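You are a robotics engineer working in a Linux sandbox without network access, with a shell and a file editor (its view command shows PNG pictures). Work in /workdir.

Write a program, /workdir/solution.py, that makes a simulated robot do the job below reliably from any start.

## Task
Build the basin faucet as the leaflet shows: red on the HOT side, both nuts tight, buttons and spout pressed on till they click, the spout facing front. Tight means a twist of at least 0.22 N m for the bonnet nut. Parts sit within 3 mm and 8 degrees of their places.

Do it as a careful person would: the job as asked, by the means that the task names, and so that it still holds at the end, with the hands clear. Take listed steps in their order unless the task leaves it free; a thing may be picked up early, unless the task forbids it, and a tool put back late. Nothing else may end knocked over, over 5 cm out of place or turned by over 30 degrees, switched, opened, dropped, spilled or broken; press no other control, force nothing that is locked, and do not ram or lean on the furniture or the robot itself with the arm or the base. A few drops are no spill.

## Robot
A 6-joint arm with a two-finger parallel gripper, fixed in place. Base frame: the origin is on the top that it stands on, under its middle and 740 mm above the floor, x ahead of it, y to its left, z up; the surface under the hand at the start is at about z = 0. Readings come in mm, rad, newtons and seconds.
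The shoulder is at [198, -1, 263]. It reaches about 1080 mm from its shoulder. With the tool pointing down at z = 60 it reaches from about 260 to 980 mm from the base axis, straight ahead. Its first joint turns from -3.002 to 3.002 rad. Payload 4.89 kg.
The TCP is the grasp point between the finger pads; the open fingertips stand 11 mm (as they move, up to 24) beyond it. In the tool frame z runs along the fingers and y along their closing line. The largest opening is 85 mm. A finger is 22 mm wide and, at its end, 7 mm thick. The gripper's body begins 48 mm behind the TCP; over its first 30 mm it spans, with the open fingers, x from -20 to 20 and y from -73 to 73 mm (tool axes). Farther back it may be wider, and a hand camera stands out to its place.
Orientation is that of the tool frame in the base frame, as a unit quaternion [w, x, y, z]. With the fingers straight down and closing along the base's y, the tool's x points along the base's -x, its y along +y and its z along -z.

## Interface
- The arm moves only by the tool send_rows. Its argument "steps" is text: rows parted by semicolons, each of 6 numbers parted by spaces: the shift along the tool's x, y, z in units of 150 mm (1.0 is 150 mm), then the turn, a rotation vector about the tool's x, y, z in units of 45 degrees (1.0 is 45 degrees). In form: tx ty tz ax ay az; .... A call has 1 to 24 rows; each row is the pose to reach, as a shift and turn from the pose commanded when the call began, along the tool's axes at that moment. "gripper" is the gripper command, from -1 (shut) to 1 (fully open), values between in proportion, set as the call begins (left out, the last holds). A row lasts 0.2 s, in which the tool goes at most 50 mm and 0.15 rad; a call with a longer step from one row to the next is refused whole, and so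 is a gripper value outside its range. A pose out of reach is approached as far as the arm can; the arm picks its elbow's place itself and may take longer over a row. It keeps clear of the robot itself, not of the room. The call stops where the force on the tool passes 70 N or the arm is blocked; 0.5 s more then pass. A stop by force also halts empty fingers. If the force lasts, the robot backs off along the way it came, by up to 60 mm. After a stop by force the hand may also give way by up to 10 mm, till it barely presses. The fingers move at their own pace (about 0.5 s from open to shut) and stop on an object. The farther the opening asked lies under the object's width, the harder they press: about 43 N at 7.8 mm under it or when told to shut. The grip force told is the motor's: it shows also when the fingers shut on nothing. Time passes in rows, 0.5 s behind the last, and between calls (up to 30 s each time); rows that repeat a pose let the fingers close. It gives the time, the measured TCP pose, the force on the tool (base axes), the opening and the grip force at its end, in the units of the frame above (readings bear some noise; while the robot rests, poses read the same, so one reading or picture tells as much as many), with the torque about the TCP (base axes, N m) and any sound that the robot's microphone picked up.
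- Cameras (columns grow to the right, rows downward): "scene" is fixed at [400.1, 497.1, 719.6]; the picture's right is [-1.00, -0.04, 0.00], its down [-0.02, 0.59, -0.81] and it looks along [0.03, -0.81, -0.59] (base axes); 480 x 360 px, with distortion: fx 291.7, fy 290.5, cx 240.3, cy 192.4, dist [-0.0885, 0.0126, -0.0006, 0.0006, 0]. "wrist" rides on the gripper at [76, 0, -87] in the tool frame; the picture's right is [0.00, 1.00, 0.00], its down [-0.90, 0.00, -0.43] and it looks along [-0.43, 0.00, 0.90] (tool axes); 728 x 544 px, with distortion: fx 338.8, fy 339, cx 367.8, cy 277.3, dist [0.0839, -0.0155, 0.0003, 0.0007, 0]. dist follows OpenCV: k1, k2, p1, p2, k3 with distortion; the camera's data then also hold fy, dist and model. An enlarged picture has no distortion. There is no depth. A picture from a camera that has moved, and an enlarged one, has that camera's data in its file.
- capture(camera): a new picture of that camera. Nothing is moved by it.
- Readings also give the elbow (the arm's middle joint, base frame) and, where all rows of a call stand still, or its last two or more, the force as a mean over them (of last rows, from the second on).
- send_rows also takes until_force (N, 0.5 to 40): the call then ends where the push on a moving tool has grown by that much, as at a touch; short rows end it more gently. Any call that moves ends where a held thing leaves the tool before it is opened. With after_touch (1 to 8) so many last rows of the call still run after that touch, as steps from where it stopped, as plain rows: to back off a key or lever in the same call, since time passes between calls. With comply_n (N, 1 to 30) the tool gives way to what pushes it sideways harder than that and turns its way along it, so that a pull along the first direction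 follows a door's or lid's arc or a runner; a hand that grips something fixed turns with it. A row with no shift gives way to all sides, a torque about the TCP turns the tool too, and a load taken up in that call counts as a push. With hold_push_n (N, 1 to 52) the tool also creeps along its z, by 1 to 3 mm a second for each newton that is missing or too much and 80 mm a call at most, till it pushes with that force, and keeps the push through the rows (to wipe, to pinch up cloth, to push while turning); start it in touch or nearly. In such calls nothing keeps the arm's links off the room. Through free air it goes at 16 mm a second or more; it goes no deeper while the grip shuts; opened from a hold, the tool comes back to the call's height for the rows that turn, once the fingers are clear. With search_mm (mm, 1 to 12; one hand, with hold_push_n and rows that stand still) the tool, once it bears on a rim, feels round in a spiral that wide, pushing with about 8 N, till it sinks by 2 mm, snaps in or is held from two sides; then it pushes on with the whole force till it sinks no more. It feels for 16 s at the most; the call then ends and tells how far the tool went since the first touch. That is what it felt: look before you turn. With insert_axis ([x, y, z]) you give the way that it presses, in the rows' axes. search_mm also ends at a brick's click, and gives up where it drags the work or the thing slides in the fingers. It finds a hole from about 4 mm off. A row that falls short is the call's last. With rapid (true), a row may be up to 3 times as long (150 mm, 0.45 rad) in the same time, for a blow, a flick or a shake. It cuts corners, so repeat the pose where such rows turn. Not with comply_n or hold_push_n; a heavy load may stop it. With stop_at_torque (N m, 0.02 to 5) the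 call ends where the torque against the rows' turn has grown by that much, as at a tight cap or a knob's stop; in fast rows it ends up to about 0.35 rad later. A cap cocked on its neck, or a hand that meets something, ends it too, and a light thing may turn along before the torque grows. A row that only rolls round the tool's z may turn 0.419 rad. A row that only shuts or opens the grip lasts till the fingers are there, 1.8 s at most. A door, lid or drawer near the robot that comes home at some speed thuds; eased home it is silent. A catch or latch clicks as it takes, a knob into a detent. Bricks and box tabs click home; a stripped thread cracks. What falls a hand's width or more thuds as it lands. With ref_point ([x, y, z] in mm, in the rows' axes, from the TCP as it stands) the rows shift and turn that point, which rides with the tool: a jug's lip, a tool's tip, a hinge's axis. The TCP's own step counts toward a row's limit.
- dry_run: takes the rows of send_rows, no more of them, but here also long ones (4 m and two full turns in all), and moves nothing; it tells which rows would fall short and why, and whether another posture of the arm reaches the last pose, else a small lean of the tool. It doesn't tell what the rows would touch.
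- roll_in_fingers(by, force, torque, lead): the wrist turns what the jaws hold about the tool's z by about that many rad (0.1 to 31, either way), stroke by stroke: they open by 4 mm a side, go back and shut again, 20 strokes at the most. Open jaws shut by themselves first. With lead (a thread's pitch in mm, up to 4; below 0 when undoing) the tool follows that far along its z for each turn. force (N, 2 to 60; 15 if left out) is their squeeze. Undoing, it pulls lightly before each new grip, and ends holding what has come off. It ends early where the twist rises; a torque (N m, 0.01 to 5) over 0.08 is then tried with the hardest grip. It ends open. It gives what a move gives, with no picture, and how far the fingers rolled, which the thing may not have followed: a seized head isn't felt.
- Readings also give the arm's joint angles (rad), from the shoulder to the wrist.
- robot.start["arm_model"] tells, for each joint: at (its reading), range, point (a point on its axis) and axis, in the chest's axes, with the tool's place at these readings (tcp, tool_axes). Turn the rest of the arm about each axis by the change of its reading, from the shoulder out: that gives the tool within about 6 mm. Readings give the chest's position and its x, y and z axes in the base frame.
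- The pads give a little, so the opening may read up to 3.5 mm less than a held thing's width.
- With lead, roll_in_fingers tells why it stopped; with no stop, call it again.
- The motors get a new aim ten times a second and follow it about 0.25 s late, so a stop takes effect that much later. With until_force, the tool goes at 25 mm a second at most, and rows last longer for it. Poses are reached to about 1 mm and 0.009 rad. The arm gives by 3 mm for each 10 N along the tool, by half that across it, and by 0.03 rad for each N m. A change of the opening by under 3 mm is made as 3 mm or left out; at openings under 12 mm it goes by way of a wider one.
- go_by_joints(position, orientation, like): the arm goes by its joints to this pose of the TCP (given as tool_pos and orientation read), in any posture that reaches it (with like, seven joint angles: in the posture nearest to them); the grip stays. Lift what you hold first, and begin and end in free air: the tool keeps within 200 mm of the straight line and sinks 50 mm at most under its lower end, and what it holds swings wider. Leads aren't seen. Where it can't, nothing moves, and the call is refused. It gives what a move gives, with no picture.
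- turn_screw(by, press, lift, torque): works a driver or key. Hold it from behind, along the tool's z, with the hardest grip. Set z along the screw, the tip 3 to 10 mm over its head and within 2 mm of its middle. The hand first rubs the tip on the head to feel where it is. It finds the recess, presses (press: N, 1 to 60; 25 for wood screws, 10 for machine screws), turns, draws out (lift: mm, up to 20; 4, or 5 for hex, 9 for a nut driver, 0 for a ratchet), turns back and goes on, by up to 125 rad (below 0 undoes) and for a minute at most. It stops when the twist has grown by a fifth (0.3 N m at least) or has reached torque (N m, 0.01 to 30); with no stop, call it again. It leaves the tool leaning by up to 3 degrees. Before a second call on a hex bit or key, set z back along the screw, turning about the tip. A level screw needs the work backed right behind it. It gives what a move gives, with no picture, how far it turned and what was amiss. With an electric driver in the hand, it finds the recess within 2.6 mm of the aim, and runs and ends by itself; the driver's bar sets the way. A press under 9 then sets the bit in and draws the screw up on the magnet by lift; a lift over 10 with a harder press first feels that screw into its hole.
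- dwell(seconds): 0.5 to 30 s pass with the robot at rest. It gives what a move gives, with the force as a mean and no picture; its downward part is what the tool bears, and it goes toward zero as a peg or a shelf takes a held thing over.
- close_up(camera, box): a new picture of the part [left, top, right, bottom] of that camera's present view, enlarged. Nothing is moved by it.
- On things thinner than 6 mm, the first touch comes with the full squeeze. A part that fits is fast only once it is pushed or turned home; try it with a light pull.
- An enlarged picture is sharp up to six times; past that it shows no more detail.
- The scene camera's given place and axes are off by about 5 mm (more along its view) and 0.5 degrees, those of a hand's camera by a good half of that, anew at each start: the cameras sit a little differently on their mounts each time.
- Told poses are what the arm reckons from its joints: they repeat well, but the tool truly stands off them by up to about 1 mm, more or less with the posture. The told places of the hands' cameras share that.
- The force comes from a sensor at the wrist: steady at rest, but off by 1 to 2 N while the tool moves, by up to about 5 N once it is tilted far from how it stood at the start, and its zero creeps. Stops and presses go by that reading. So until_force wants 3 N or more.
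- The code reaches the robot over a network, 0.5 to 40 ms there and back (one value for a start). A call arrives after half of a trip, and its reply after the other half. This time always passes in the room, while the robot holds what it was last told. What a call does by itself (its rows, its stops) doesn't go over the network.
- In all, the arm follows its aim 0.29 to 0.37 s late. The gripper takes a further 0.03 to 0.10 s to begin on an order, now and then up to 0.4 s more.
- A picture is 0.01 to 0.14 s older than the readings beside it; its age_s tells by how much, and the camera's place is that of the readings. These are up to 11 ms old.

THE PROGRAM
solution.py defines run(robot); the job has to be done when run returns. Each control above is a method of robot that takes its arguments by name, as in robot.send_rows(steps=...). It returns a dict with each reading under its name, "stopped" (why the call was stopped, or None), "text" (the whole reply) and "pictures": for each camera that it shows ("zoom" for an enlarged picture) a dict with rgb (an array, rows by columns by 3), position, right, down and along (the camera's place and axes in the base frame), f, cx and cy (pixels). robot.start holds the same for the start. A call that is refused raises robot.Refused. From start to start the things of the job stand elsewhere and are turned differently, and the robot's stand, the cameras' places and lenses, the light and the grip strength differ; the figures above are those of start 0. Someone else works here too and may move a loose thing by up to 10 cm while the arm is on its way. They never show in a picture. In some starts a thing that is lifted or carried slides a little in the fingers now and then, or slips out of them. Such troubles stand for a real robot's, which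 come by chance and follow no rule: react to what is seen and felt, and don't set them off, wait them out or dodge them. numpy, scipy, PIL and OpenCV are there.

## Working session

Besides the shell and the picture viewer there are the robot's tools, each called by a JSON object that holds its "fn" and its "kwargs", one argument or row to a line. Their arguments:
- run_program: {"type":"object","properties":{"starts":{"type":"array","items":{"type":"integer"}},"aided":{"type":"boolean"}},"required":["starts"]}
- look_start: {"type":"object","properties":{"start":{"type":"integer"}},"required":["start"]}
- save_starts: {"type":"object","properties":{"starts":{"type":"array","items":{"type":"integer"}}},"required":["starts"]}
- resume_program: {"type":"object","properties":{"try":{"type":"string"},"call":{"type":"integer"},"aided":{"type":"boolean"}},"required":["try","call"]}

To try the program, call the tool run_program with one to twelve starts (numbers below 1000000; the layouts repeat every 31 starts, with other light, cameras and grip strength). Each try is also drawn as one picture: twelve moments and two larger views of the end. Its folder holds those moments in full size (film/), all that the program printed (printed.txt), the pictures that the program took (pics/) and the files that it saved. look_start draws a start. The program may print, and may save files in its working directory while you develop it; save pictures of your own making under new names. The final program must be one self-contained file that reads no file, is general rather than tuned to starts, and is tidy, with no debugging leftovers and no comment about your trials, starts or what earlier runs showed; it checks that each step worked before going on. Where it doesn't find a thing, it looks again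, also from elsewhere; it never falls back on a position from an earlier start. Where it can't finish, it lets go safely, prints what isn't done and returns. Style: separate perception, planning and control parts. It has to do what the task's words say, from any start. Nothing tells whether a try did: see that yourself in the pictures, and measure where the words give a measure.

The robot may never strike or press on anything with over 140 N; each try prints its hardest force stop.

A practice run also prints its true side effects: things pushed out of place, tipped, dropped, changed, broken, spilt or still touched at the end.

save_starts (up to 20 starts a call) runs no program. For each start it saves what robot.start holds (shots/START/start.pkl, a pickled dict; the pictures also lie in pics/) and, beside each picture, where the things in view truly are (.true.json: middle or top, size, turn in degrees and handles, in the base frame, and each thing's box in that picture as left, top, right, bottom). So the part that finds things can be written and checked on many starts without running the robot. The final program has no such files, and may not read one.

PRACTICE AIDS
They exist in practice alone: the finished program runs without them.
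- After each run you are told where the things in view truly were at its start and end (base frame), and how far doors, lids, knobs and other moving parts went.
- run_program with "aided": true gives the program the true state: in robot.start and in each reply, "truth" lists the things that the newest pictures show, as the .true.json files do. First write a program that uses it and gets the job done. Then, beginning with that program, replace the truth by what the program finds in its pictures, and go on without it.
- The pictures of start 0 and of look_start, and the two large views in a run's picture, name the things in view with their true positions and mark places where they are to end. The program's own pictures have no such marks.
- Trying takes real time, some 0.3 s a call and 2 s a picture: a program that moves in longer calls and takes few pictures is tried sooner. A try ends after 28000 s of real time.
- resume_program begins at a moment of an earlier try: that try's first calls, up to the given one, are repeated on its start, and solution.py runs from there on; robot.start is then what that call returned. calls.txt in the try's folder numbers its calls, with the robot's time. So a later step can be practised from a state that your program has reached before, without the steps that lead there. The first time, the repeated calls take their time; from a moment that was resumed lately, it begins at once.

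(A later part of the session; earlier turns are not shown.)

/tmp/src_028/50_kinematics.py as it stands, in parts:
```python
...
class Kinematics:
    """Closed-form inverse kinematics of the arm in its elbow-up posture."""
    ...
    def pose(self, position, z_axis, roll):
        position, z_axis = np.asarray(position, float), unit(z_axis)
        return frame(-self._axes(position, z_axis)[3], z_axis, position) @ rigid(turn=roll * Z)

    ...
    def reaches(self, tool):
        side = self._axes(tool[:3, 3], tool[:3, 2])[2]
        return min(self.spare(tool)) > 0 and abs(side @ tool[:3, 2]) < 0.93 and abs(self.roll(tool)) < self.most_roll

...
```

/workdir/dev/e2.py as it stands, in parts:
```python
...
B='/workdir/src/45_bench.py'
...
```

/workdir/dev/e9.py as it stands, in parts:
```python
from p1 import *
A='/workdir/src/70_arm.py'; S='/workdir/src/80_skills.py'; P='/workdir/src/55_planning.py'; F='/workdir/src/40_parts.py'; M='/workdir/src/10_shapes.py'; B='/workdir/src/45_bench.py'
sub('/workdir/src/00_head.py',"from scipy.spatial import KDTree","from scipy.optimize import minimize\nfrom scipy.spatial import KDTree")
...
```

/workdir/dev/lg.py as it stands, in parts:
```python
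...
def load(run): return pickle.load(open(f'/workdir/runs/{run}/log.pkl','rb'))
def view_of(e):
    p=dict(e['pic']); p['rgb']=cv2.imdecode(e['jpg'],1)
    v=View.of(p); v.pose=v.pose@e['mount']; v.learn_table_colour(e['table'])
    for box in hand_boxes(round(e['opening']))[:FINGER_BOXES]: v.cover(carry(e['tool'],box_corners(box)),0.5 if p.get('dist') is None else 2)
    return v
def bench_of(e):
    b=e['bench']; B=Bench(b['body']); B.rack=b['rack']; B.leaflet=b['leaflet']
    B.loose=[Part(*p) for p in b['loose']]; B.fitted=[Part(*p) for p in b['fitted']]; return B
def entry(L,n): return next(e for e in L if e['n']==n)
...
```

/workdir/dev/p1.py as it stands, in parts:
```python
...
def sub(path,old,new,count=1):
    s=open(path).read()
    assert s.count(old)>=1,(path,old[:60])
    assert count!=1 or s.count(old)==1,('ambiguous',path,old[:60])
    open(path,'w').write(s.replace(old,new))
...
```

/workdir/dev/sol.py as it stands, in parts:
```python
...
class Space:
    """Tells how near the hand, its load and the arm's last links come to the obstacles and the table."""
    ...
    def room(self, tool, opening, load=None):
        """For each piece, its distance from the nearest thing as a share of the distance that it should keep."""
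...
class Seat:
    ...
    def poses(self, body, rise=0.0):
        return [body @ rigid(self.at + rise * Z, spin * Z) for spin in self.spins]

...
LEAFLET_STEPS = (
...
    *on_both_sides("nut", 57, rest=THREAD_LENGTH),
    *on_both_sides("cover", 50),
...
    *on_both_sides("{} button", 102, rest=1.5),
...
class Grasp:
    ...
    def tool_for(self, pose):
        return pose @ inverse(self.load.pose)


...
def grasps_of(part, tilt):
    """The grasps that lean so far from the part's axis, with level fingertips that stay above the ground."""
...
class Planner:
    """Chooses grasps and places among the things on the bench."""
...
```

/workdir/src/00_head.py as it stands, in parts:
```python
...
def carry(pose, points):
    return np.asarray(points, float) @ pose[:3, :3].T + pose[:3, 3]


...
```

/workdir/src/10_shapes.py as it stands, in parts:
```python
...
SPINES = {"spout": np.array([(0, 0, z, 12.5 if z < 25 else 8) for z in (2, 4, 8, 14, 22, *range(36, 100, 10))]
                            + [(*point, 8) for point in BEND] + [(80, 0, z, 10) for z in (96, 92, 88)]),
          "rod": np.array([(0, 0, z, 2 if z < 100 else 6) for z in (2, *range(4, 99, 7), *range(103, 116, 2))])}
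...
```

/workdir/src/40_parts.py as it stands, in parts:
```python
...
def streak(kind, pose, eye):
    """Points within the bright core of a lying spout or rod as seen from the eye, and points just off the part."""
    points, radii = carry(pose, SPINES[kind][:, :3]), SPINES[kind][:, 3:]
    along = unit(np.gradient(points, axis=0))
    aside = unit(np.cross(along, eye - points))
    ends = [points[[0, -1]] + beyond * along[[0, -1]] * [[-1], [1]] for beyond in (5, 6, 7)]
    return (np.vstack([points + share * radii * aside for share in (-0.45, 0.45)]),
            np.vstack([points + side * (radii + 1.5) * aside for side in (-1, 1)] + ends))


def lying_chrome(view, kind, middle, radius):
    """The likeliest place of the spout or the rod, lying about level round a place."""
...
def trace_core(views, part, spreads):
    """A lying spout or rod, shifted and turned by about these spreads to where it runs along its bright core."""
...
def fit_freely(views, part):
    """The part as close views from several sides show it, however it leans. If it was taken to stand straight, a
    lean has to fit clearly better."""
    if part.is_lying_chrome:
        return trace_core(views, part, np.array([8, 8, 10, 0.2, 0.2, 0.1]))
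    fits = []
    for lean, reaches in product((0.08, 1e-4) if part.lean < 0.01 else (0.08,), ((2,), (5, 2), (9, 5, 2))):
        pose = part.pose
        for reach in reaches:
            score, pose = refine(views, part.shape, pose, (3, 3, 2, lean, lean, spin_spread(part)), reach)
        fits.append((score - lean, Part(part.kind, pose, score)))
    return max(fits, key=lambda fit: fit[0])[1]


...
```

View /workdir/v/a.png

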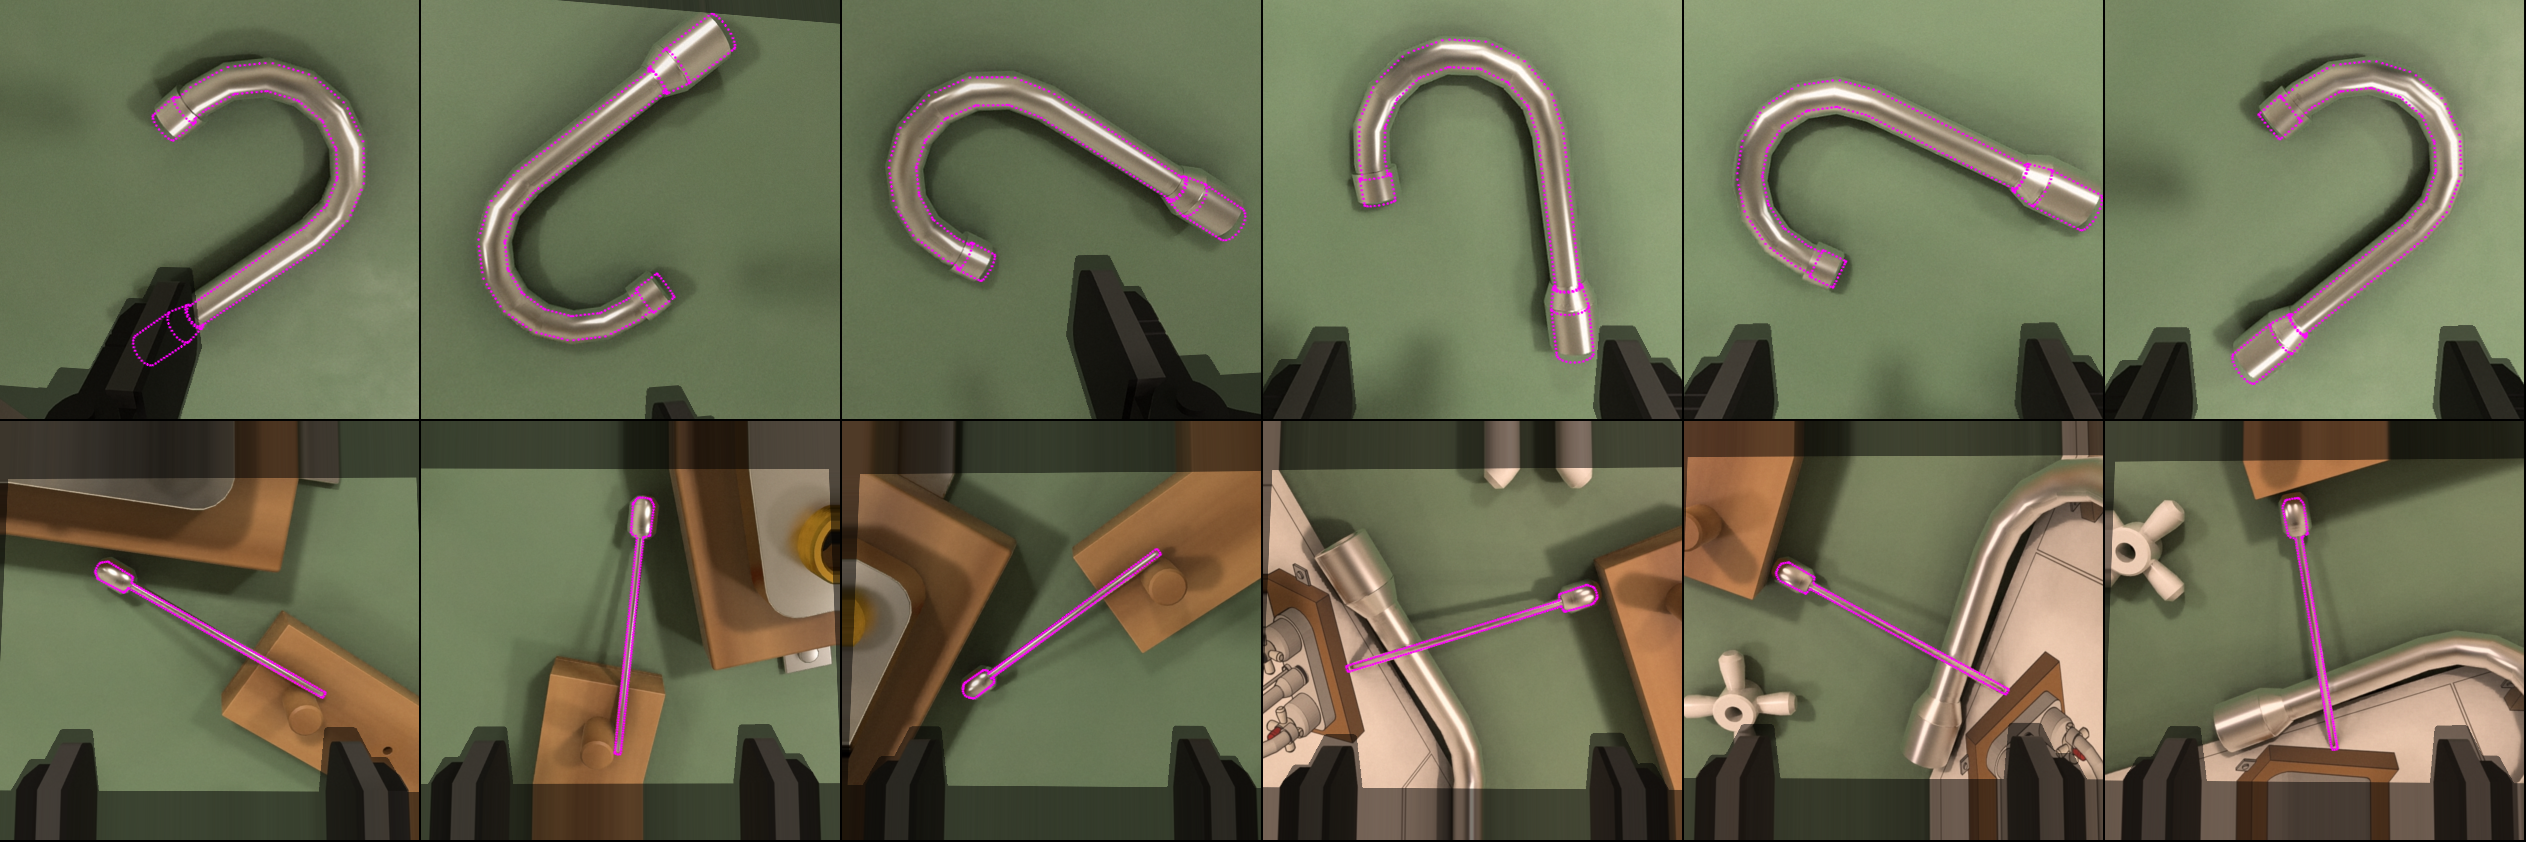

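```bash
cd /workdir/dev; cat > e10.py <<'E'
from p1 import *
F='/workdir/src/40_parts.py'
sub(F,'''    points, radii = carry(pose, SPINES[kind][:, :3]), SPINES[kind][:, 3:]
''','''    radii = SPINES[kind][:, 3:]
    points = carry(pose, SPINES[kind][:, :3]) + 0.35 * radii * Z
''')
sub(F,'''        return trace_core(views, part, np.array([8, 8, 10, 0.2, 0.2, 0.1]))
''','''        level_fit, free_fit = (trace_core(views, part, np.array([8, 8, 10 * free, 0.2 * free, 0.2 * free, 0.1]))
                               for free in (0, 1))
        return free_fit if free_fit.score > level_fit.score + 0.04 else level_fit
''')
E
python e10.py; ./mk.sh; python t20.py | grep 030; cat > t21.py <<'E'
from lg import *
L=load('030_start7'); e=entry(L,135); B=bench_of(e); b=lying_chrome(view_of(e),'spout',view_of(e).eye,450)
B.loose=[x for x in B.loose if x.kind!='spout']+[b]
start=pickle.load(open(f"/workdir/shots/7/start.pkl",'rb')); K=Kinematics(start); pl=Planner(B,K,e['tool'],b); seat=LEAFLET_STEPS[11]
own=Space(b.hull,K)
for tilt in np.radians([36,45,54]):
    for g in grasps_of(b,tilt):
        t=g.tool_for(b.pose); t2=g.tool_for(seat.poses(B.body)[0])
        print(round(np.degrees(tilt)),g.load.pose[:3,3].round(),'cam up' if t[2,0]>0 else 'cam dn',K.reaches(t),pl.space.room(t,26).round(1)[[0,6,8,10,11,12,13,14]],round(own.room(t,26).min(),2),'| seat',K.reaches(t2),round(pl.space.room(t2,26).min(),1))
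E
python t21.py; cat ../src/50_kinematics.py
```

```text
030_start7 [94, 97, 99] [989.0, -253.0, 11.0] 92 | pin [ 988.3 -252.4   11.1] 0.78 | free [ 988.6 -253.4   11.1] 91.5 0.89 0.6s
030_start7 [136, 138, 140] [425.0, 63.0, 11.0] 92 | pin [425.8  62.2  11.1] 0.95 | free [425.2  62.4  11.1] 91.5 0.95 0.5s
030_start7 [491, 493, 495] [630.0, -242.0, 18.0] 102 | pin [ 629.5 -247.3    4.5] 0.84 | free [ 629.3 -242.1   19.7] 102.2 0.9 0.5s
030_start1 [525, 527, 529] [572.0, -410.0, 15.0] 99 | pin [ 575.7 -411.5    4.5] 0.7 | free [ 571.6 -411.    16.6] 98.6 0.74 0.5s
36 [-32.  -0.  67.] cam dn True [ 0.3  1.5  1.5  1.5  1.5  1.5 -0.6 -0.7] -0.59 | seat True 1.5
36 [-26.  -0.  62.] cam dn True [ 0.6  1.5  1.5  1.5  1.5  1.5 -0.5 -0.5] -0.47 | seat True 1.5
36 [32. -0. 67.] cam up True [ 0.3  1.5  1.5  1.5  1.5  1.1  1.5 -0.7] 0.26 | seat True 1.5
36 [26.  0. 62.] cam up True [ 0.6  1.5  1.5  1.5  1.5  1.2  1.5 -0.5] 0.53 | seat True 1.5
36 [-33.  -0.  72.] cam dn True [ 0.5  1.5  1.5  1.5  1.5  1.5 -0.5 -0.8] -0.49 | seat True 1.5
36 [33.  0. 72.] cam up True [ 0.5  1.5  1.5  1.5  1.5  1.2  1.5 -0.8] 0.51 | seat True 1.5
36 [-41.  -0.  83.] cam dn False [ 0.5  1.5  1.5  1.5  1.5  1.5 -0.5 -1.1] -0.5 | seat True 1.5
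36 [41.  0. 83.] cam up False [ 0.5  1.5  1.5  1.5  1.5  1.2  1.5 -1.1] 0.47 | seat True 1.5
45 [-38.   0.  60.] cam dn True [ 0.3  1.5  1.5  1.5  1.5  1.5  0.5 -0.1] 0.27 | seat True 1.5
45 [-32.   0.  57.] cam dn True [0.5 1.5 1.5 1.5 1.5 1.5 0.6 0. ] 0.53 | seat True 1.5
45 [38. -0. 60.] cam up True [ 0.3  1.5  1.5  1.5  1.5  1.5  1.5 -0.1] 0.27 | seat True 1.5
45 [32. -0. 57.] cam up True [0.5 1.5 1.5 1.5 1.5 1.5 1.5 0. ] 0.53 | seat True 1.5
45 [-47.   0.  69.] cam dn True [ 0.3  1.5  1.5  1.5  1.5  1.5  0.5 -0.4] 0.27 | seat True 1.5
45 [-41.   0.  65.] cam dn True [ 0.5  1.5  1.5  1.5  1.5  1.5  0.6 -0.2] 0.49 | seat True 1.5
45 [47. -0. 69.] cam up True [ 0.3  1.5  1.5  1.5  1.5  1.5  1.5 -0.4] 0.27 | seat True 1.5
45 [41. -0. 65.] cam up True [ 0.5  1.5  1.5  1.5  1.5  1.5  1.5 -0.2] 0.49 | seat True 1.5
45 [-57.  -0.  79.] cam dn True [ 0.3  1.5  1.5  1.5  1.5  1.5  0.5 -0.6] 0.27 | seat True 1.5
45 [-51.   0.  75.] cam dn True [ 0.4  1.5  1.5  1.5  1.5  1.5  0.6 -0.5] 0.45 | seat True 1.5
45 [57.  0. 79.] cam up True [ 0.3  1.5  1.5  1.5  1.5  1.5  1.5 -0.6] 0.27 | seat True 1.5
45 [51. -0. 75.] cam up True [ 0.4  1.5  1.5  1.5  1.5  1.5  1.5 -0.5] 0.45 | seat True 1.5
54 [-44.   0.  52.] cam dn True [0.3 1.5 1.5 1.5 1.5 1.5 1.5 0.9] 0.27 | seat True 1.3
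54 [-38.   0.  50.] cam dn True [0.5 1.5 1.5 1.5 1.5 1.5 1.5 1. ] 0.53 | seat True 1.2
54 [44. -0. 52.] cam up True [0.3 1.5 1.5 1.5 1.5 1.5 1.5 0.9] 0.27 | seat True 1.3
54 [38. -0. 50.] cam up True [0.5 1.5 1.5 1.5 1.5 1.5 1.5 1. ] 0.53 | seat True 1.2
54 [-53.  -0.  60.] cam dn True [0.3 1.5 1.5 1.5 1.5 1.5 1.5 0.7] 0.27 | seat True 1.5
54 [-47.   0.  57.] cam dn True [0.5 1.5 1.5 1.5 1.5 1.5 1.5 0.8] 0.49 | seat True 1.4
54 [53. -0. 60.] cam up True [0.3 1.5 1.5 1.5 1.5 1.5 1.5 0.7] 0.27 | seat True 1.5
54 [47. -0. 57.] cam up True [0.5 1.5 1.5 1.5 1.5 1.5 1.5 0.8] 0.49 | seat True 1.4
54 [-65.   0.  68.] cam dn True [0.3 1.5 1.5 1.5 1.5 1.5 1.5 0.5] 0.27 | seat True 1.5
54 [-59.   0.  66.] cam dn True [0.4 1.5 1.5 1.5 1.5 1.5 1.5 0.6] 0.45 | seat True 1.5
54 [65. -0. 68.] cam up True [0.3 1.5 1.5 1.5 1.5 1.5 1.5 0.5] 0.27 | seat True 1.5
54 [59. -0. 66.] cam up True [0.4 1.5 1.5 1.5 1.5 1.5 1.5 0.6] 0.45 | seat True 1.5
# =====================================================================================================================
# Planning: what the arm can reach
# =====================================================================================================================

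LEAST_SPAN, LEAST_RADIUS, POST_DISTANCE = 160.0, 230.0, 114.0  # nearer than these, the arm meets the robot itself


class Kinematics:
    """Closed-form inverse kinematics of the arm in its elbow-up posture."""

    def __init__(self, start):
        model = start["arm_model"]
        points = np.array(model["point"]) + start["chest position"]
        side = np.array(model["axis"][1])
        outward = -np.array(model["axis"][5])
        in_plane = points - np.outer(points @ side, side)
        self.shoulder = points[0]
        self.upper_arm = np.linalg.norm(in_plane[3] - in_plane[1])
        self.forearm = np.linalg.norm(in_plane[4] - in_plane[3])
        self.aside = (points[6] - points[0]) @ side
        self.wrist = (points[6] - points[5]) @ outward
        self.tool = np.linalg.norm(np.array(model["tcp"]) + start["chest position"] - points[5] - self.wrist * outward)
        self.most_roll = model["range"][6][1] - 0.08

    def _axes(self, position, z_axis):
        """The wrist's middle, the arm's heading, its sideways axis and the axis of its fifth joint."""
        middle = position - self.tool * z_axis
        out = middle - self.shoulder
        bearing = heading(out) - np.arcsin(min(1.0, self.aside / max(np.hypot(*out[:2]), 1.0)))
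        side = level(bearing + np.pi / 2)
        return middle, level(bearing), side, unit(np.cross(z_axis, side))

    def roll(self, tool):
        """The last joint's angle at this pose."""
        fifth = self._axes(tool[:3, 3], tool[:3, 2])[3]
        return float(np.arctan2(fifth @ tool[:3, 1], -fifth @ tool[:3, 0]))

    def pose(self, position, z_axis, roll):
        position, z_axis = np.asarray(position, float), unit(z_axis)
        return frame(-self._axes(position, z_axis)[3], z_axis, position) @ rigid(turn=roll * Z)

    def links(self, tool):
        """The corners of the arm's centre line from the shoulder to the hand, and the span from shoulder to wrist."""
        middle, ahead, side, fifth = self._axes(tool[:3, 3], tool[:3, 2])
        joint = middle - self.wrist * fifth
        out, up = (joint - self.shoulder) @ ahead, joint[2] - self.shoulder[2]
        span = np.hypot(out, up)
        cosine = (span ** 2 + self.upper_arm ** 2 - self.forearm ** 2) / (2 * span * self.upper_arm)
        lean = np.arctan2(out, up) - np.arccos(np.clip(cosine, -1, 1))
        elbow, aside = self.shoulder + self.upper_arm * (np.sin(lean) * ahead + np.cos(lean) * Z), self.aside * side
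        return np.array([self.shoulder + aside, elbow + aside, elbow, joint - aside, joint, middle,
                         carry(tool, -170 * Z)]), span

    def spare(self, tool):
        """How much farther the arm could fold up, stretch out, and go towards the post."""
        corners, span = self.links(tool)
        line = np.linspace(corners[:-1], corners[1:], 7).reshape(-1, 3)
        from_post = np.linalg.norm(np.vstack([line, carry(tool, [0 * Z, CAMERA_AT])])[:, :2] - POST_AT, axis=1)
        return (min(span - LEAST_SPAN, np.hypot(*(corners[5] - self.shoulder)[:2]) - LEAST_RADIUS),
                self.upper_arm + self.forearm - 10 - span,
                min(from_post[:-2].min() - POST_DISTANCE, from_post[-2:].min() - POST_RADIUS - 30, corners[5, 0] - POST_AT[0]))

    def reaches(self, tool):
        side = self._axes(tool[:3, 3], tool[:3, 2])[2]
        return min(self.spare(tool)) > 0 and abs(side @ tool[:3, 2]) < 0.93 and abs(self.roll(tool)) < self.most_roll

    def within_reach(self, tool):
        """A pose near this one that the arm reaches."""
        for _ in range(150):
            spares, out = self.spare(tool), unit((tool[:3, 3] - self.shoulder) * [1, 1, 0])
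            if min(spares) > 0:
                break
            tool = shifted(tool, 5 * (out, -out, unit(out + 1.3 * X))[np.argmin(spares)])
        return self.pose(tool[:3, 3], tool[:3, 2], np.clip(self.roll(tool), 0.01 - self.most_roll, self.most_roll - 0.01))

    def sweep(self, start, end, step=40.0, turn=0.12):
        """Poses from start to end that go round the arm's own column and keep the last joint in its range."""
        first, last = ((pose[:3, 3] - self.shoulder) for pose in (start, end))
        swing = wrap(heading(last) - heading(first))
        rolls = self.roll(start), self.roll(end)
        between = []
        for share in np.linspace(0, 1, 31)[1:-1]:
            radius = (1 - share) * np.hypot(*first[:2]) + share * np.hypot(*last[:2])
            height = (1 - share) * first[2] + share * last[2]
            between.append(self.within_reach(self.pose(
                self.shoulder + radius * level(heading(first) + share * swing) + height * Z,
                (1 - share) * start[:3, 2] + share * end[:3, 2], (1 - share) * rolls[0] + share * rolls[1])))
        return paced([start, *between, end], step, turn)


def paced(poses, step, turn):
    """Evenly spaced poses along a way, without its first one, each at most one step and one turn from the last."""
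    strides = [max(np.linalg.norm(b[:3, 3] - a[:3, 3]) / step, np.linalg.norm(turn_of(inverse(a) @ b)) / turn, 1e-9)
               for a, b in zip(poses, poses[1:])]
    run = np.r_[0, np.cumsum(strides)]
    stops = np.interp(np.linspace(0, run[-1], int(np.ceil(run[-1])) + 1)[1:], run, np.arange(len(poses)))
    legs = np.minimum(stops.astype(int), len(poses) - 2)
    return [blend(poses[leg], poses[leg + 1], stop - leg) for leg, stop in zip(legs, stops)]


def pointing_down(position, facing):
    """The tool pose with the fingers straight down and the hand camera looking along this heading."""
    return frame(-level(facing), -Z, position)
```

```bash
cd /workdir; wc -l src/*.py; ls dev; ls runs 2>/dev/null | tail -5; ls
```

```text
   120 src/00_head.py
   295 src/10_shapes.py
   148 src/20_view.py
   170 src/25_fit.py
   133 src/30_overhead.py
   289 src/40_parts.py
   116 src/45_bench.py
   105 src/50_kinematics.py
   350 src/55_planning.py
   156 src/70_arm.py
   509 src/80_skills.py
    21 src/90_run.py
  2412 total
base.py
collect.py
dbg.py
det.py
e1.py
e10.py
e2.py
e3.py
e4.py
e5.py
e6.py
e7.py
e8.py
e9.py
ex.py
layouts.pkl
lg.py
mk.sh
mont.py
p.py
p1.py
p2.py
p3.py
plan_all.py
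plan_test.py
plotlay.py
q1.py
q2.py
q3.py
scan.py
scan2.py
sol.py
state7.pkl
t1.py
t10.py
t11.py
t12.py
t13.py
t14.py
t15.py
t16.py
t17.py
t18.py
t19.py
t2.py
t20.py
t21.py
t3.py
t4.py
t5.py
t6.py
t7.py
t8.py
t9.py
tools.py
tr.sh
vis.py
x_fault.py
x_rod.py
028_start25
028_start28
029_start7
030_start1
030_start7
dev
pics
runs
shots
solution.py
src
start0
v
```

```bash
cd /workdir; cat src/55_planning.py
```

```text
# =====================================================================================================================
# Planning: keeping clear of things
# =====================================================================================================================

FINGER_ROOM, HAND_ROOM, LINK_ROOM, LINK_RADIUS = 8.0, 20.0, 40.0, 62.0
SAG = 22.0  # room for a load that slides down in the fingers
CARRY_HEIGHT = 60.0  # above the low parts, wherever they may have been moved to
TOO_CROWDED = 50.0


class Space:
    """Tells how near the hand, its load and the arm's last links come to the obstacles and the table."""

    def __init__(self, points, kinematics):
        self.points, self.kinematics = points, kinematics
        self.high, self.nearby = KDTree(points[points[:, 2] > 80]), {}

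    def points_near(self, point):
        cell = tuple((point / 40).round() * 40)
        if cell not in self.nearby:
            self.nearby[cell] = self.points[np.linalg.norm(self.points - cell, axis=1) < 230]
        return self.nearby[cell]

    def room(self, tool, opening, load=None):
        """For each piece, its distance from the nearest thing as a share of the distance that it should keep."""
        boxes = hand_boxes(opening)
        wanted = np.where(np.arange(len(boxes)) < FINGER_BOXES, FINGER_ROOM, HAND_ROOM)
        if load is not None:
            hull = np.vstack([load.hull, load.hull - SAG * tool[2, :3]])
            boxes, wanted = np.concatenate([boxes, [[hull.min(0), hull.max(0)]]]), np.r_[wanted, FINGER_ROOM]
        x, y, z = carry(inverse(tool), self.points_near(carry(tool, -30 * Z))).T.copy()
        apart = []
        for (low, high), far in zip(boxes, 1.5 * wanted):
            near = np.flatnonzero((z > low[2] - far) & (z < high[2] + far) & (y > low[1] - far) & (y < high[1] + far))
            outside = np.array([np.maximum(a - along[near], along[near] - b) for along, a, b in zip((x, y, z), low, high)])
            apart.append((np.linalg.norm(np.maximum(outside, 0), axis=0) + np.minimum(outside.max(0), 0)).min(initial=far)
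                         if len(near) else far)
        lowest = tool[2, 3] + (boxes * tool[2, :3]).min(1).sum(1)
        corners = self.kinematics.links(tool)[0]
        along = np.linspace(corners[1:-1], corners[2:], 6).reshape(-1, 3)
        arm = min(self.high.query(along, distance_upper_bound=130)[0].min(), along[:, 2].min()) - LINK_RADIUS
        return np.r_[np.minimum(apart, lowest) / wanted, arm / LINK_ROOM]

    def crowding(self, tools, opening):
        """A cost that is nil in the open and TOO_CROWDED or more where the hand touches or the arm can't reach."""
        if not all(self.kinematics.reaches(tool) for tool in tools):
            return np.inf
        room = np.min([self.room(tool, opening) for tool in tools], 0)
        return float((np.clip(1 - room, 0, None) ** 2).sum() + TOO_CROWDED * (room.min() < 0.1))

    def hidden(self, part, eye):
        """The share of a part that other things hide from the eye."""
        points = part.hull[::max(1, len(part.hull) // 40)]
        others = self.points[np.linalg.norm(np.cross(self.points - eye, unit(part.middle - eye)), axis=1) < part.shape.radius + 5]
        along = (others - eye) @ unit(points - eye).T
        aside = ((others - eye) ** 2).sum(1)[:, None] - along ** 2
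        return float(((aside < 3.5 ** 2) & (along > 0) & (along < np.linalg.norm(points - eye, axis=1) - 8)).any(0).mean())

    def route(self, start, end, opening, load=None):
        """Poses from start to end: up, across at the lowest height that keeps well clear, and down."""
        kinematics, options = self.kinematics, []
        if gap(start, end) < 12 and np.linalg.norm(turn_of(inverse(start) @ end)) < 0.12:
            return paced([start, end], 35, 0.12)
        for height in max(start[2, 3], end[2, 3]) + np.arange(0, 351, 25):
            first, last = (kinematics.within_reach(shifted(pose, (height - pose[2, 3]) * Z)) for pose in (start, end))
            across = [first] + kinematics.sweep(first, last, 20, 0.15)
            room = min(self.room(tool, opening, load).min() for tool in across)
            options.append((room - height / 1e3, [start] + across + [end]))
            if room > 1.2:
                break
        start, *across, end = max(options, key=lambda option: option[0])[1]
        if load is not None:
            across = self.kept_low(across, opening, load)
        legs = [start, across[0]], across, [across[-1], end]
        return [pose for leg in legs for pose in paced(leg, 40 if load is None else 30, 0.13)]

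    def kept_low(self, tools, opening, load):
        """A level way, lowered wherever that is clear, so that the load isn't carried higher than it has to be."""
        def deepest(tool):
            def clear(dip):
                lowered = shifted(tool, -dip * Z)
                return self.kinematics.reaches(lowered) and self.room(lowered, opening, load).min() > 1.2

            most = carry(tool, load.hull)[:, 2].min() - CARRY_HEIGHT
            return max(takewhile(clear, np.linspace(0, max(most, 0), 8)), default=0)

        dips, places = [*map(deepest, tools[:-1]), 0], [tool[:2, 3] for tool in tools]
        return [shifted(tool, -dip * Z) for tool, dip in zip(tools, (dips + 1.5 * cdist(places, places)).min(1))]


# =====================================================================================================================
# Planning: where the parts belong and how they are taken and set down
# =====================================================================================================================

TILTS = np.radians([0, 12, 24, 36, 45, 54, 72, 90, 108, 126, 135, 144, 162, 180])
FITTING_TILTS = TILTS[:3]
TILT_COST = 8.0
STEEP = 0.55  # the least downward share of the tool's axis
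# The leans in which parts are set down, the best first. A handle that is let go of on its edge tips onto its foot.
RESTING_LEANS = {"spout": (np.pi / 2, 0), "rod": (np.pi / 2, 0), "handle": (0, 1.15, 1.33, np.pi)}


@dataclass(frozen=True)
class Seat:
    """A part's place in the body's frame and how it gets there."""
    name: str
    kind: str
    at: tuple
    spins: tuple = ANY_SPIN  # the turns that it may have there
    hover: float = 145.0  # the height that it is lowered from
    mouth: float = 5.0  # how far above its rest it catches when it misses the way in
    rest: float = 0.0  # how far above its place the fingers let go of it

    def poses(self, body, rise=0.0):
        return [body @ rigid(self.at + rise * Z, spin * Z) for spin in self.spins]

    def stances(self, body):
        """The ways in which the part may stand there."""
        pose = self.poses(body)[0]
        return [pose @ rigid(turn=spin * Z) for spin in np.radians(np.arange(0, 90 if self.spins is QUARTERS else 1, 6))]


def on_both_sides(kind, height, **details):
    return [Seat(f"{kind.format(colour)} on the {side} side", kind.format(colour), (BOSS_X[colour], 0, height), **details)
            for colour, side in (("red", "HOT"), ("blue", "COLD"))]


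LEAFLET_STEPS = (
    *on_both_sides("{} cartridge", 38, hover=98, mouth=26),
    *on_both_sides("nut", 57, rest=THREAD_LENGTH),
    *on_both_sides("cover", 50),
    *on_both_sides("handle", 84, spins=QUARTERS, mouth=28),
    *on_both_sides("{} button", 102, rest=1.5),
    Seat("spout seal", "seal", (*SPIGOT_AT, 50), rest=17),
    Seat("spout", "spout", (*SPIGOT_AT, 59), spins=(-np.pi / 2,), mouth=19),
    Seat("lift rod", "rod", (*GUIDE_AT, 28), mouth=27),
)


@dataclass(frozen=True)
class Band:
    """Where the pads can take a part: the spot between them, the width there, and how far the tips reach past it."""
    spot: tuple
    width: float
    depth: float
    spins: tuple = ANY_SPIN
    drawback: float = 0.0


CARTRIDGE_BANDS = (Band((0, 0, 38), 17, 7), Band((0, 0, 62), 8, 9, drawback=3), Band((0, 0, 15), 18, 6, drawback=3))
BANDS = {
    "red cartridge": CARTRIDGE_BANDS,
    "blue cartridge": CARTRIDGE_BANDS,
    "nut": (Band((0, 0, 7), 36, 5),),
    "cover": (Band((0, 0, 13), 45, 9),),
    "handle": (Band((0, 0, 9.5), 37, 6.5, tuple(np.add(QUARTERS, np.pi / 4))),
               Band((0, 0, 9.5), 57, 6.5, QUARTERS, 3)),
    "red button": (Band((0, 0, 7), 18, 4),),
    "blue button": (Band((0, 0, 7), 18, 4),),
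    "seal": (Band((0, 0, 5), 25, 2.8),),
    "spout": (Band((3, 0, 100), 16, 6.5, (0.0,)), Band((3, 0, 100), 16, 6.5, (np.pi,), 2),
              *(Band((0, 0, z), 16, 6, QUARTERS[1::2], 4) for z in (54, 66, 80))),
    "rod": (Band((0, 0, 109), 13, 14), *(Band((0, 0, z), 4, 5, drawback=4) for z in (80, 55))),
}


@dataclass
class Grasp:
    """A part as it sits in the tool's frame, its width there, whether it can be fitted from this grasp, the opening
    with which the hand comes for it, and the opening that the fingers closed to."""
    load: Part
    width: float
    cost: float
    can_fit: bool
    opening: float = MOST_OPENING
    closed_to: float = 0.0

    def tool_for(self, pose):
        return pose @ inverse(self.load.pose)


@dataclass
class Placing:
    """Where a held part is to go, and the opening that lets go of it there."""
    pose: np.ndarray
    cost: float
    opening: float
    on_seat: bool = True


def width_between_pads(load, tip):
    x, y, z = load.hull.T
    return 2 * np.abs(y[(np.abs(x) < 11) & (np.abs(y) < 40) & (z < tip) & (z > tip - 37)]).max(initial=0)


def grasps_of(part, tilt):
    """The grasps that lean so far from the part's axis, with level fingertips that stay above the ground."""
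    ground = part.hull[:, 2].min()
    for band in BANDS[part.kind]:
        tip = fingertip(band.width)
        for spin, lean, aside in product(band.spins, {tilt, -tilt}, (0, 6, -6) if tilt else (0,)):
            pose = rigid(band.spot, spin * Z) @ rigid(turn=lean * Y) @ UPSIDE_DOWN
            rise_x, rise_y, rise_z, height = (part.pose @ pose)[2]
            if rise_z < -STEEP and abs(rise_y) < 0.2:
                spare = height - ground - 1.8 + aside * rise_x - 11 * abs(rise_x) - (band.width / 2 + 7) * abs(rise_y)
                depth = min(band.depth, spare / -rise_z)
                load = Part(part.kind, inverse(pose @ rigid((aside, 0, depth - tip))))
                if depth > 1 and abs(width_between_pads(load, tip) - band.width) < 2.5:
                    cost = band.drawback + TILT_COST * tilt + 2 * (1 - depth / band.depth) + abs(aside) / 12
                    can_fit = part.kind in RACKED or tilt in FITTING_TILTS and not band.drawback
                    yield Grasp(load, band.width, cost, can_fit)


def leaning_hands(reach):
    """The tool's poses with a point so far along it at the origin, straight down and leaning, each with its cost."""
    return [(2 * TILT_COST * tilt, rigid(turn=lean * Y) @ UPSIDE_DOWN @ rigid(-reach * Z))
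            for tilt in FITTING_TILTS for lean in {tilt, -tilt}]


def standoff(tool, part, room=25.0):
    """The tool drawn back along its axis till the fingertips are so far clear of the part."""
    return tool @ rigid((0, 0, min(0.0, carry(inverse(tool), part.hull)[:, 2].min() - fingertip(10) - room)))


class Planner:
    """Chooses grasps and places among the things on the bench."""

    def __init__(self, bench, kinematics, tool, without=None):
        self.bench, self.kinematics, self.roll = bench, kinematics, kinematics.roll(tool)
        self.space = Space(bench.obstacles(without), kinematics)

    def awkwardness(self, tool, opening):
        return self.space.crowding([tool], opening) + 0.1 * abs(self.kinematics.roll(tool) - self.roll)

    def access(self, tool, part, width):
        """The cost of bringing the open hand round a part or away from it, and the best opening for that."""
        outer = standoff(tool, part)
        way = [blend(tool, outer, share) for share in (0, 0.33, 0.67, 1)]
        own = Space(part.hull, self.kinematics)
        cost, opening = min(((self.space.crowding(way, width + 2 * margin) + 2 * (1 - margin / 9) ** 2, width + 2 * margin)
                             for margin in (9, 6, 4, 2.5)
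                             if all(own.room(pose, width + 2 * margin).min() > 0.1 for pose in way)), default=(np.inf, 0))
        if cost < TOO_CROWDED:
            above = [self.kinematics.within_reach(shifted(pose, height * Z))
                     for pose in (tool, outer) for height in (30, 60, 100, 150)]
            cost += self.space.crowding(above, opening)
        return cost, opening

    def best_of(self, grasp, targets):
        tools = [(grasp.tool_for(target), target) for target in targets]
        options = [(self.awkwardness(tool, grasp.width), tool, target) for tool, target in tools if tool[2, 2] < -STEEP]
        placings = []
        for cost, tool, target in sorted(options, key=lambda option: option[0])[:6]:
            if cost < TOO_CROWDED:
                more, opening = self.access(tool, Part(grasp.load.kind, target), grasp.width)
                placings.append(Placing(target, cost + more, opening))
        return min((placing for placing in placings if placing.cost < TOO_CROWDED), key=by_cost, default=None)

    def free_spot(self, near):
        spots = carry(self.bench.body, lattice(np.arange(-400, 401, 40), np.arange(-240, 161, 40), [0]))
        free = np.minimum(cdist(spots[:, :2], self.space.points[::3, :2]).min(1), 130)
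        out = np.linalg.norm((spots - self.kinematics.shoulder)[:, :2], axis=1)
        return spots[np.argmax(4 * free - np.linalg.norm(spots - near, axis=1) - 5 * np.maximum(np.abs(out - 540) - 110, 0))]

    def on_table(self, grasp, near):
        """Where a held part can be set down to be taken anew, as nearly upright as the grasp allows."""
        spot, load = self.free_spot(near), grasp.load
        tips = carry(inverse(load.pose), np.vstack([box_corners(box) for box in hand_boxes(grasp.width)[:2]]))
        closing = unit(load.pose[1, :3] * [1, 1, 0])
        for lean in RESTING_LEANS.get(load.kind, (0, np.pi / 2, np.pi)):
            targets = []
            for way in {lean, -lean}:
                pose = rigid(turn=way * closing)
                lift = max(-carry(pose, load.shape.hull)[:, 2].min(), 1.8 - carry(pose, tips)[:, 2].min())
                targets += [rigid(spot + lift * Z, spin * Z) @ pose for spin in ANY_SPIN]
            placing = self.best_of(grasp, targets)
            if placing is not None:
                return replace(placing, cost=placing.cost + 10 + 10 * lean, on_seat=False)
        return None

    def placing(self, grasp, seat, near):
        return grasp.can_fit and self.best_of(grasp, seat.poses(self.bench.body, seat.rest)) or self.on_table(grasp, near)

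    def viewpoints(self, part, clearance):
        """Poses from which the hand camera sees a part from different sides, with the tool so high over its top."""
        point, height = part.middle, part.hull[:, 2].max() + clearance - part.middle[2]
        wanted = [self.kinematics.pose(point + height * Z, -Z, roll) for roll in (self.roll, *np.arange(-2.8, 2.81, 0.4))]
        options = []
        for tool in map(self.kinematics.within_reach, wanted):
            eye = carry(tool, CAMERA_AT)
            aslant = angle_between(point - eye, carry(tool, 70 * Z) - eye)
            options.append((self.awkwardness(tool, 60) + 5 * self.space.hidden(part, eye) + 5 * max(0, aslant - 0.4), tool))
        chosen = []
        for cost, tool in sorted(options, key=lambda option: option[0]):
            if not chosen or cost < TOO_CROWDED and all(angle_between(tool[:3, 0], other[:3, 0]) > 0.9 for other in chosen):
                chosen.append(tool)
        return chosen

    def fingertips_at(self, point, opening):
        """The handiest pose with the fingertips at a point from which they can push down."""
        tools = [(cost, rigid(point, spin * Z) @ hand) for cost, hand in leaning_hands(fingertip(opening)) for spin in ANY_SPIN]
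        options = [(cost + self.awkwardness(tool, opening), tool) for cost, tool in tools
                   if self.kinematics.reaches(shifted(tool, -15 * Z))]
        if not options:
            raise Setback("the place is out of reach")
        return min(options, key=lambda option: option[0])[1]

    def ways_to_take(self, part, tilt):
        options = [replace(grasp, cost=grasp.cost + self.awkwardness(grasp.tool_for(part.pose), grasp.width + 8))
                   for grasp in grasps_of(part, tilt)]
        usable = []
        for grasp in sorted((grasp for grasp in options if grasp.cost < 2 * TOO_CROWDED), key=by_cost)[:10]:
            tool = grasp.tool_for(part.pose)
            cost, opening = self.access(tool, part, grasp.width)
            cost += 3 * self.space.hidden(part, carry(standoff(tool, part), CAMERA_AT))
            if cost < TOO_CROWDED:
                usable.append(replace(grasp, cost=grasp.cost + cost, opening=opening))
        return sorted(usable, key=by_cost)

    def grasps(self, part, seat):
        """The grasps by which a part can be brought to its seat, or else to the table; the best first."""
        plans = []
        for tilt in TILTS:
            if any(plan.cost < TILT_COST * tilt + 5 for plan in plans):
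                break
            for grasp in self.ways_to_take(part, tilt)[:3]:
                placing = self.placing(grasp, seat, part.middle)
                if placing is not None:
                    plans.append(replace(grasp, cost=grasp.cost + placing.cost))
        return sorted(plans, key=by_cost)

    def stroke(self, point, reach, opening):
        """The pose from which the hand can swing farthest and most freely clockwise round the vertical through a
        point that lies so far along it, and the angle of that swing."""
        angles, options = np.linspace(0, 2 * np.pi, 63, endpoint=False), []
        for cost, hand in leaning_hands(reach):
            tools = [rigid(point, -angle * Z) @ hand for angle in angles]
            costs = cost + np.tile([self.space.crowding([shifted(tool, -THREAD_LENGTH * Z)], opening) for tool in tools], 2)
            options += [(costs[first:first + steps + 1].max() - 4 * angles[steps], tools[first], angles[steps])
                        for steps in range(5, 26) for first in range(len(angles))]
        cost, tool, angle = min(options, key=lambda option: option[0])
        if cost > TOO_CROWDED / 2:
            raise Setback("there is no room to swing the hand")
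        return tool, angle


def by_cost(option):
    return option.cost
```

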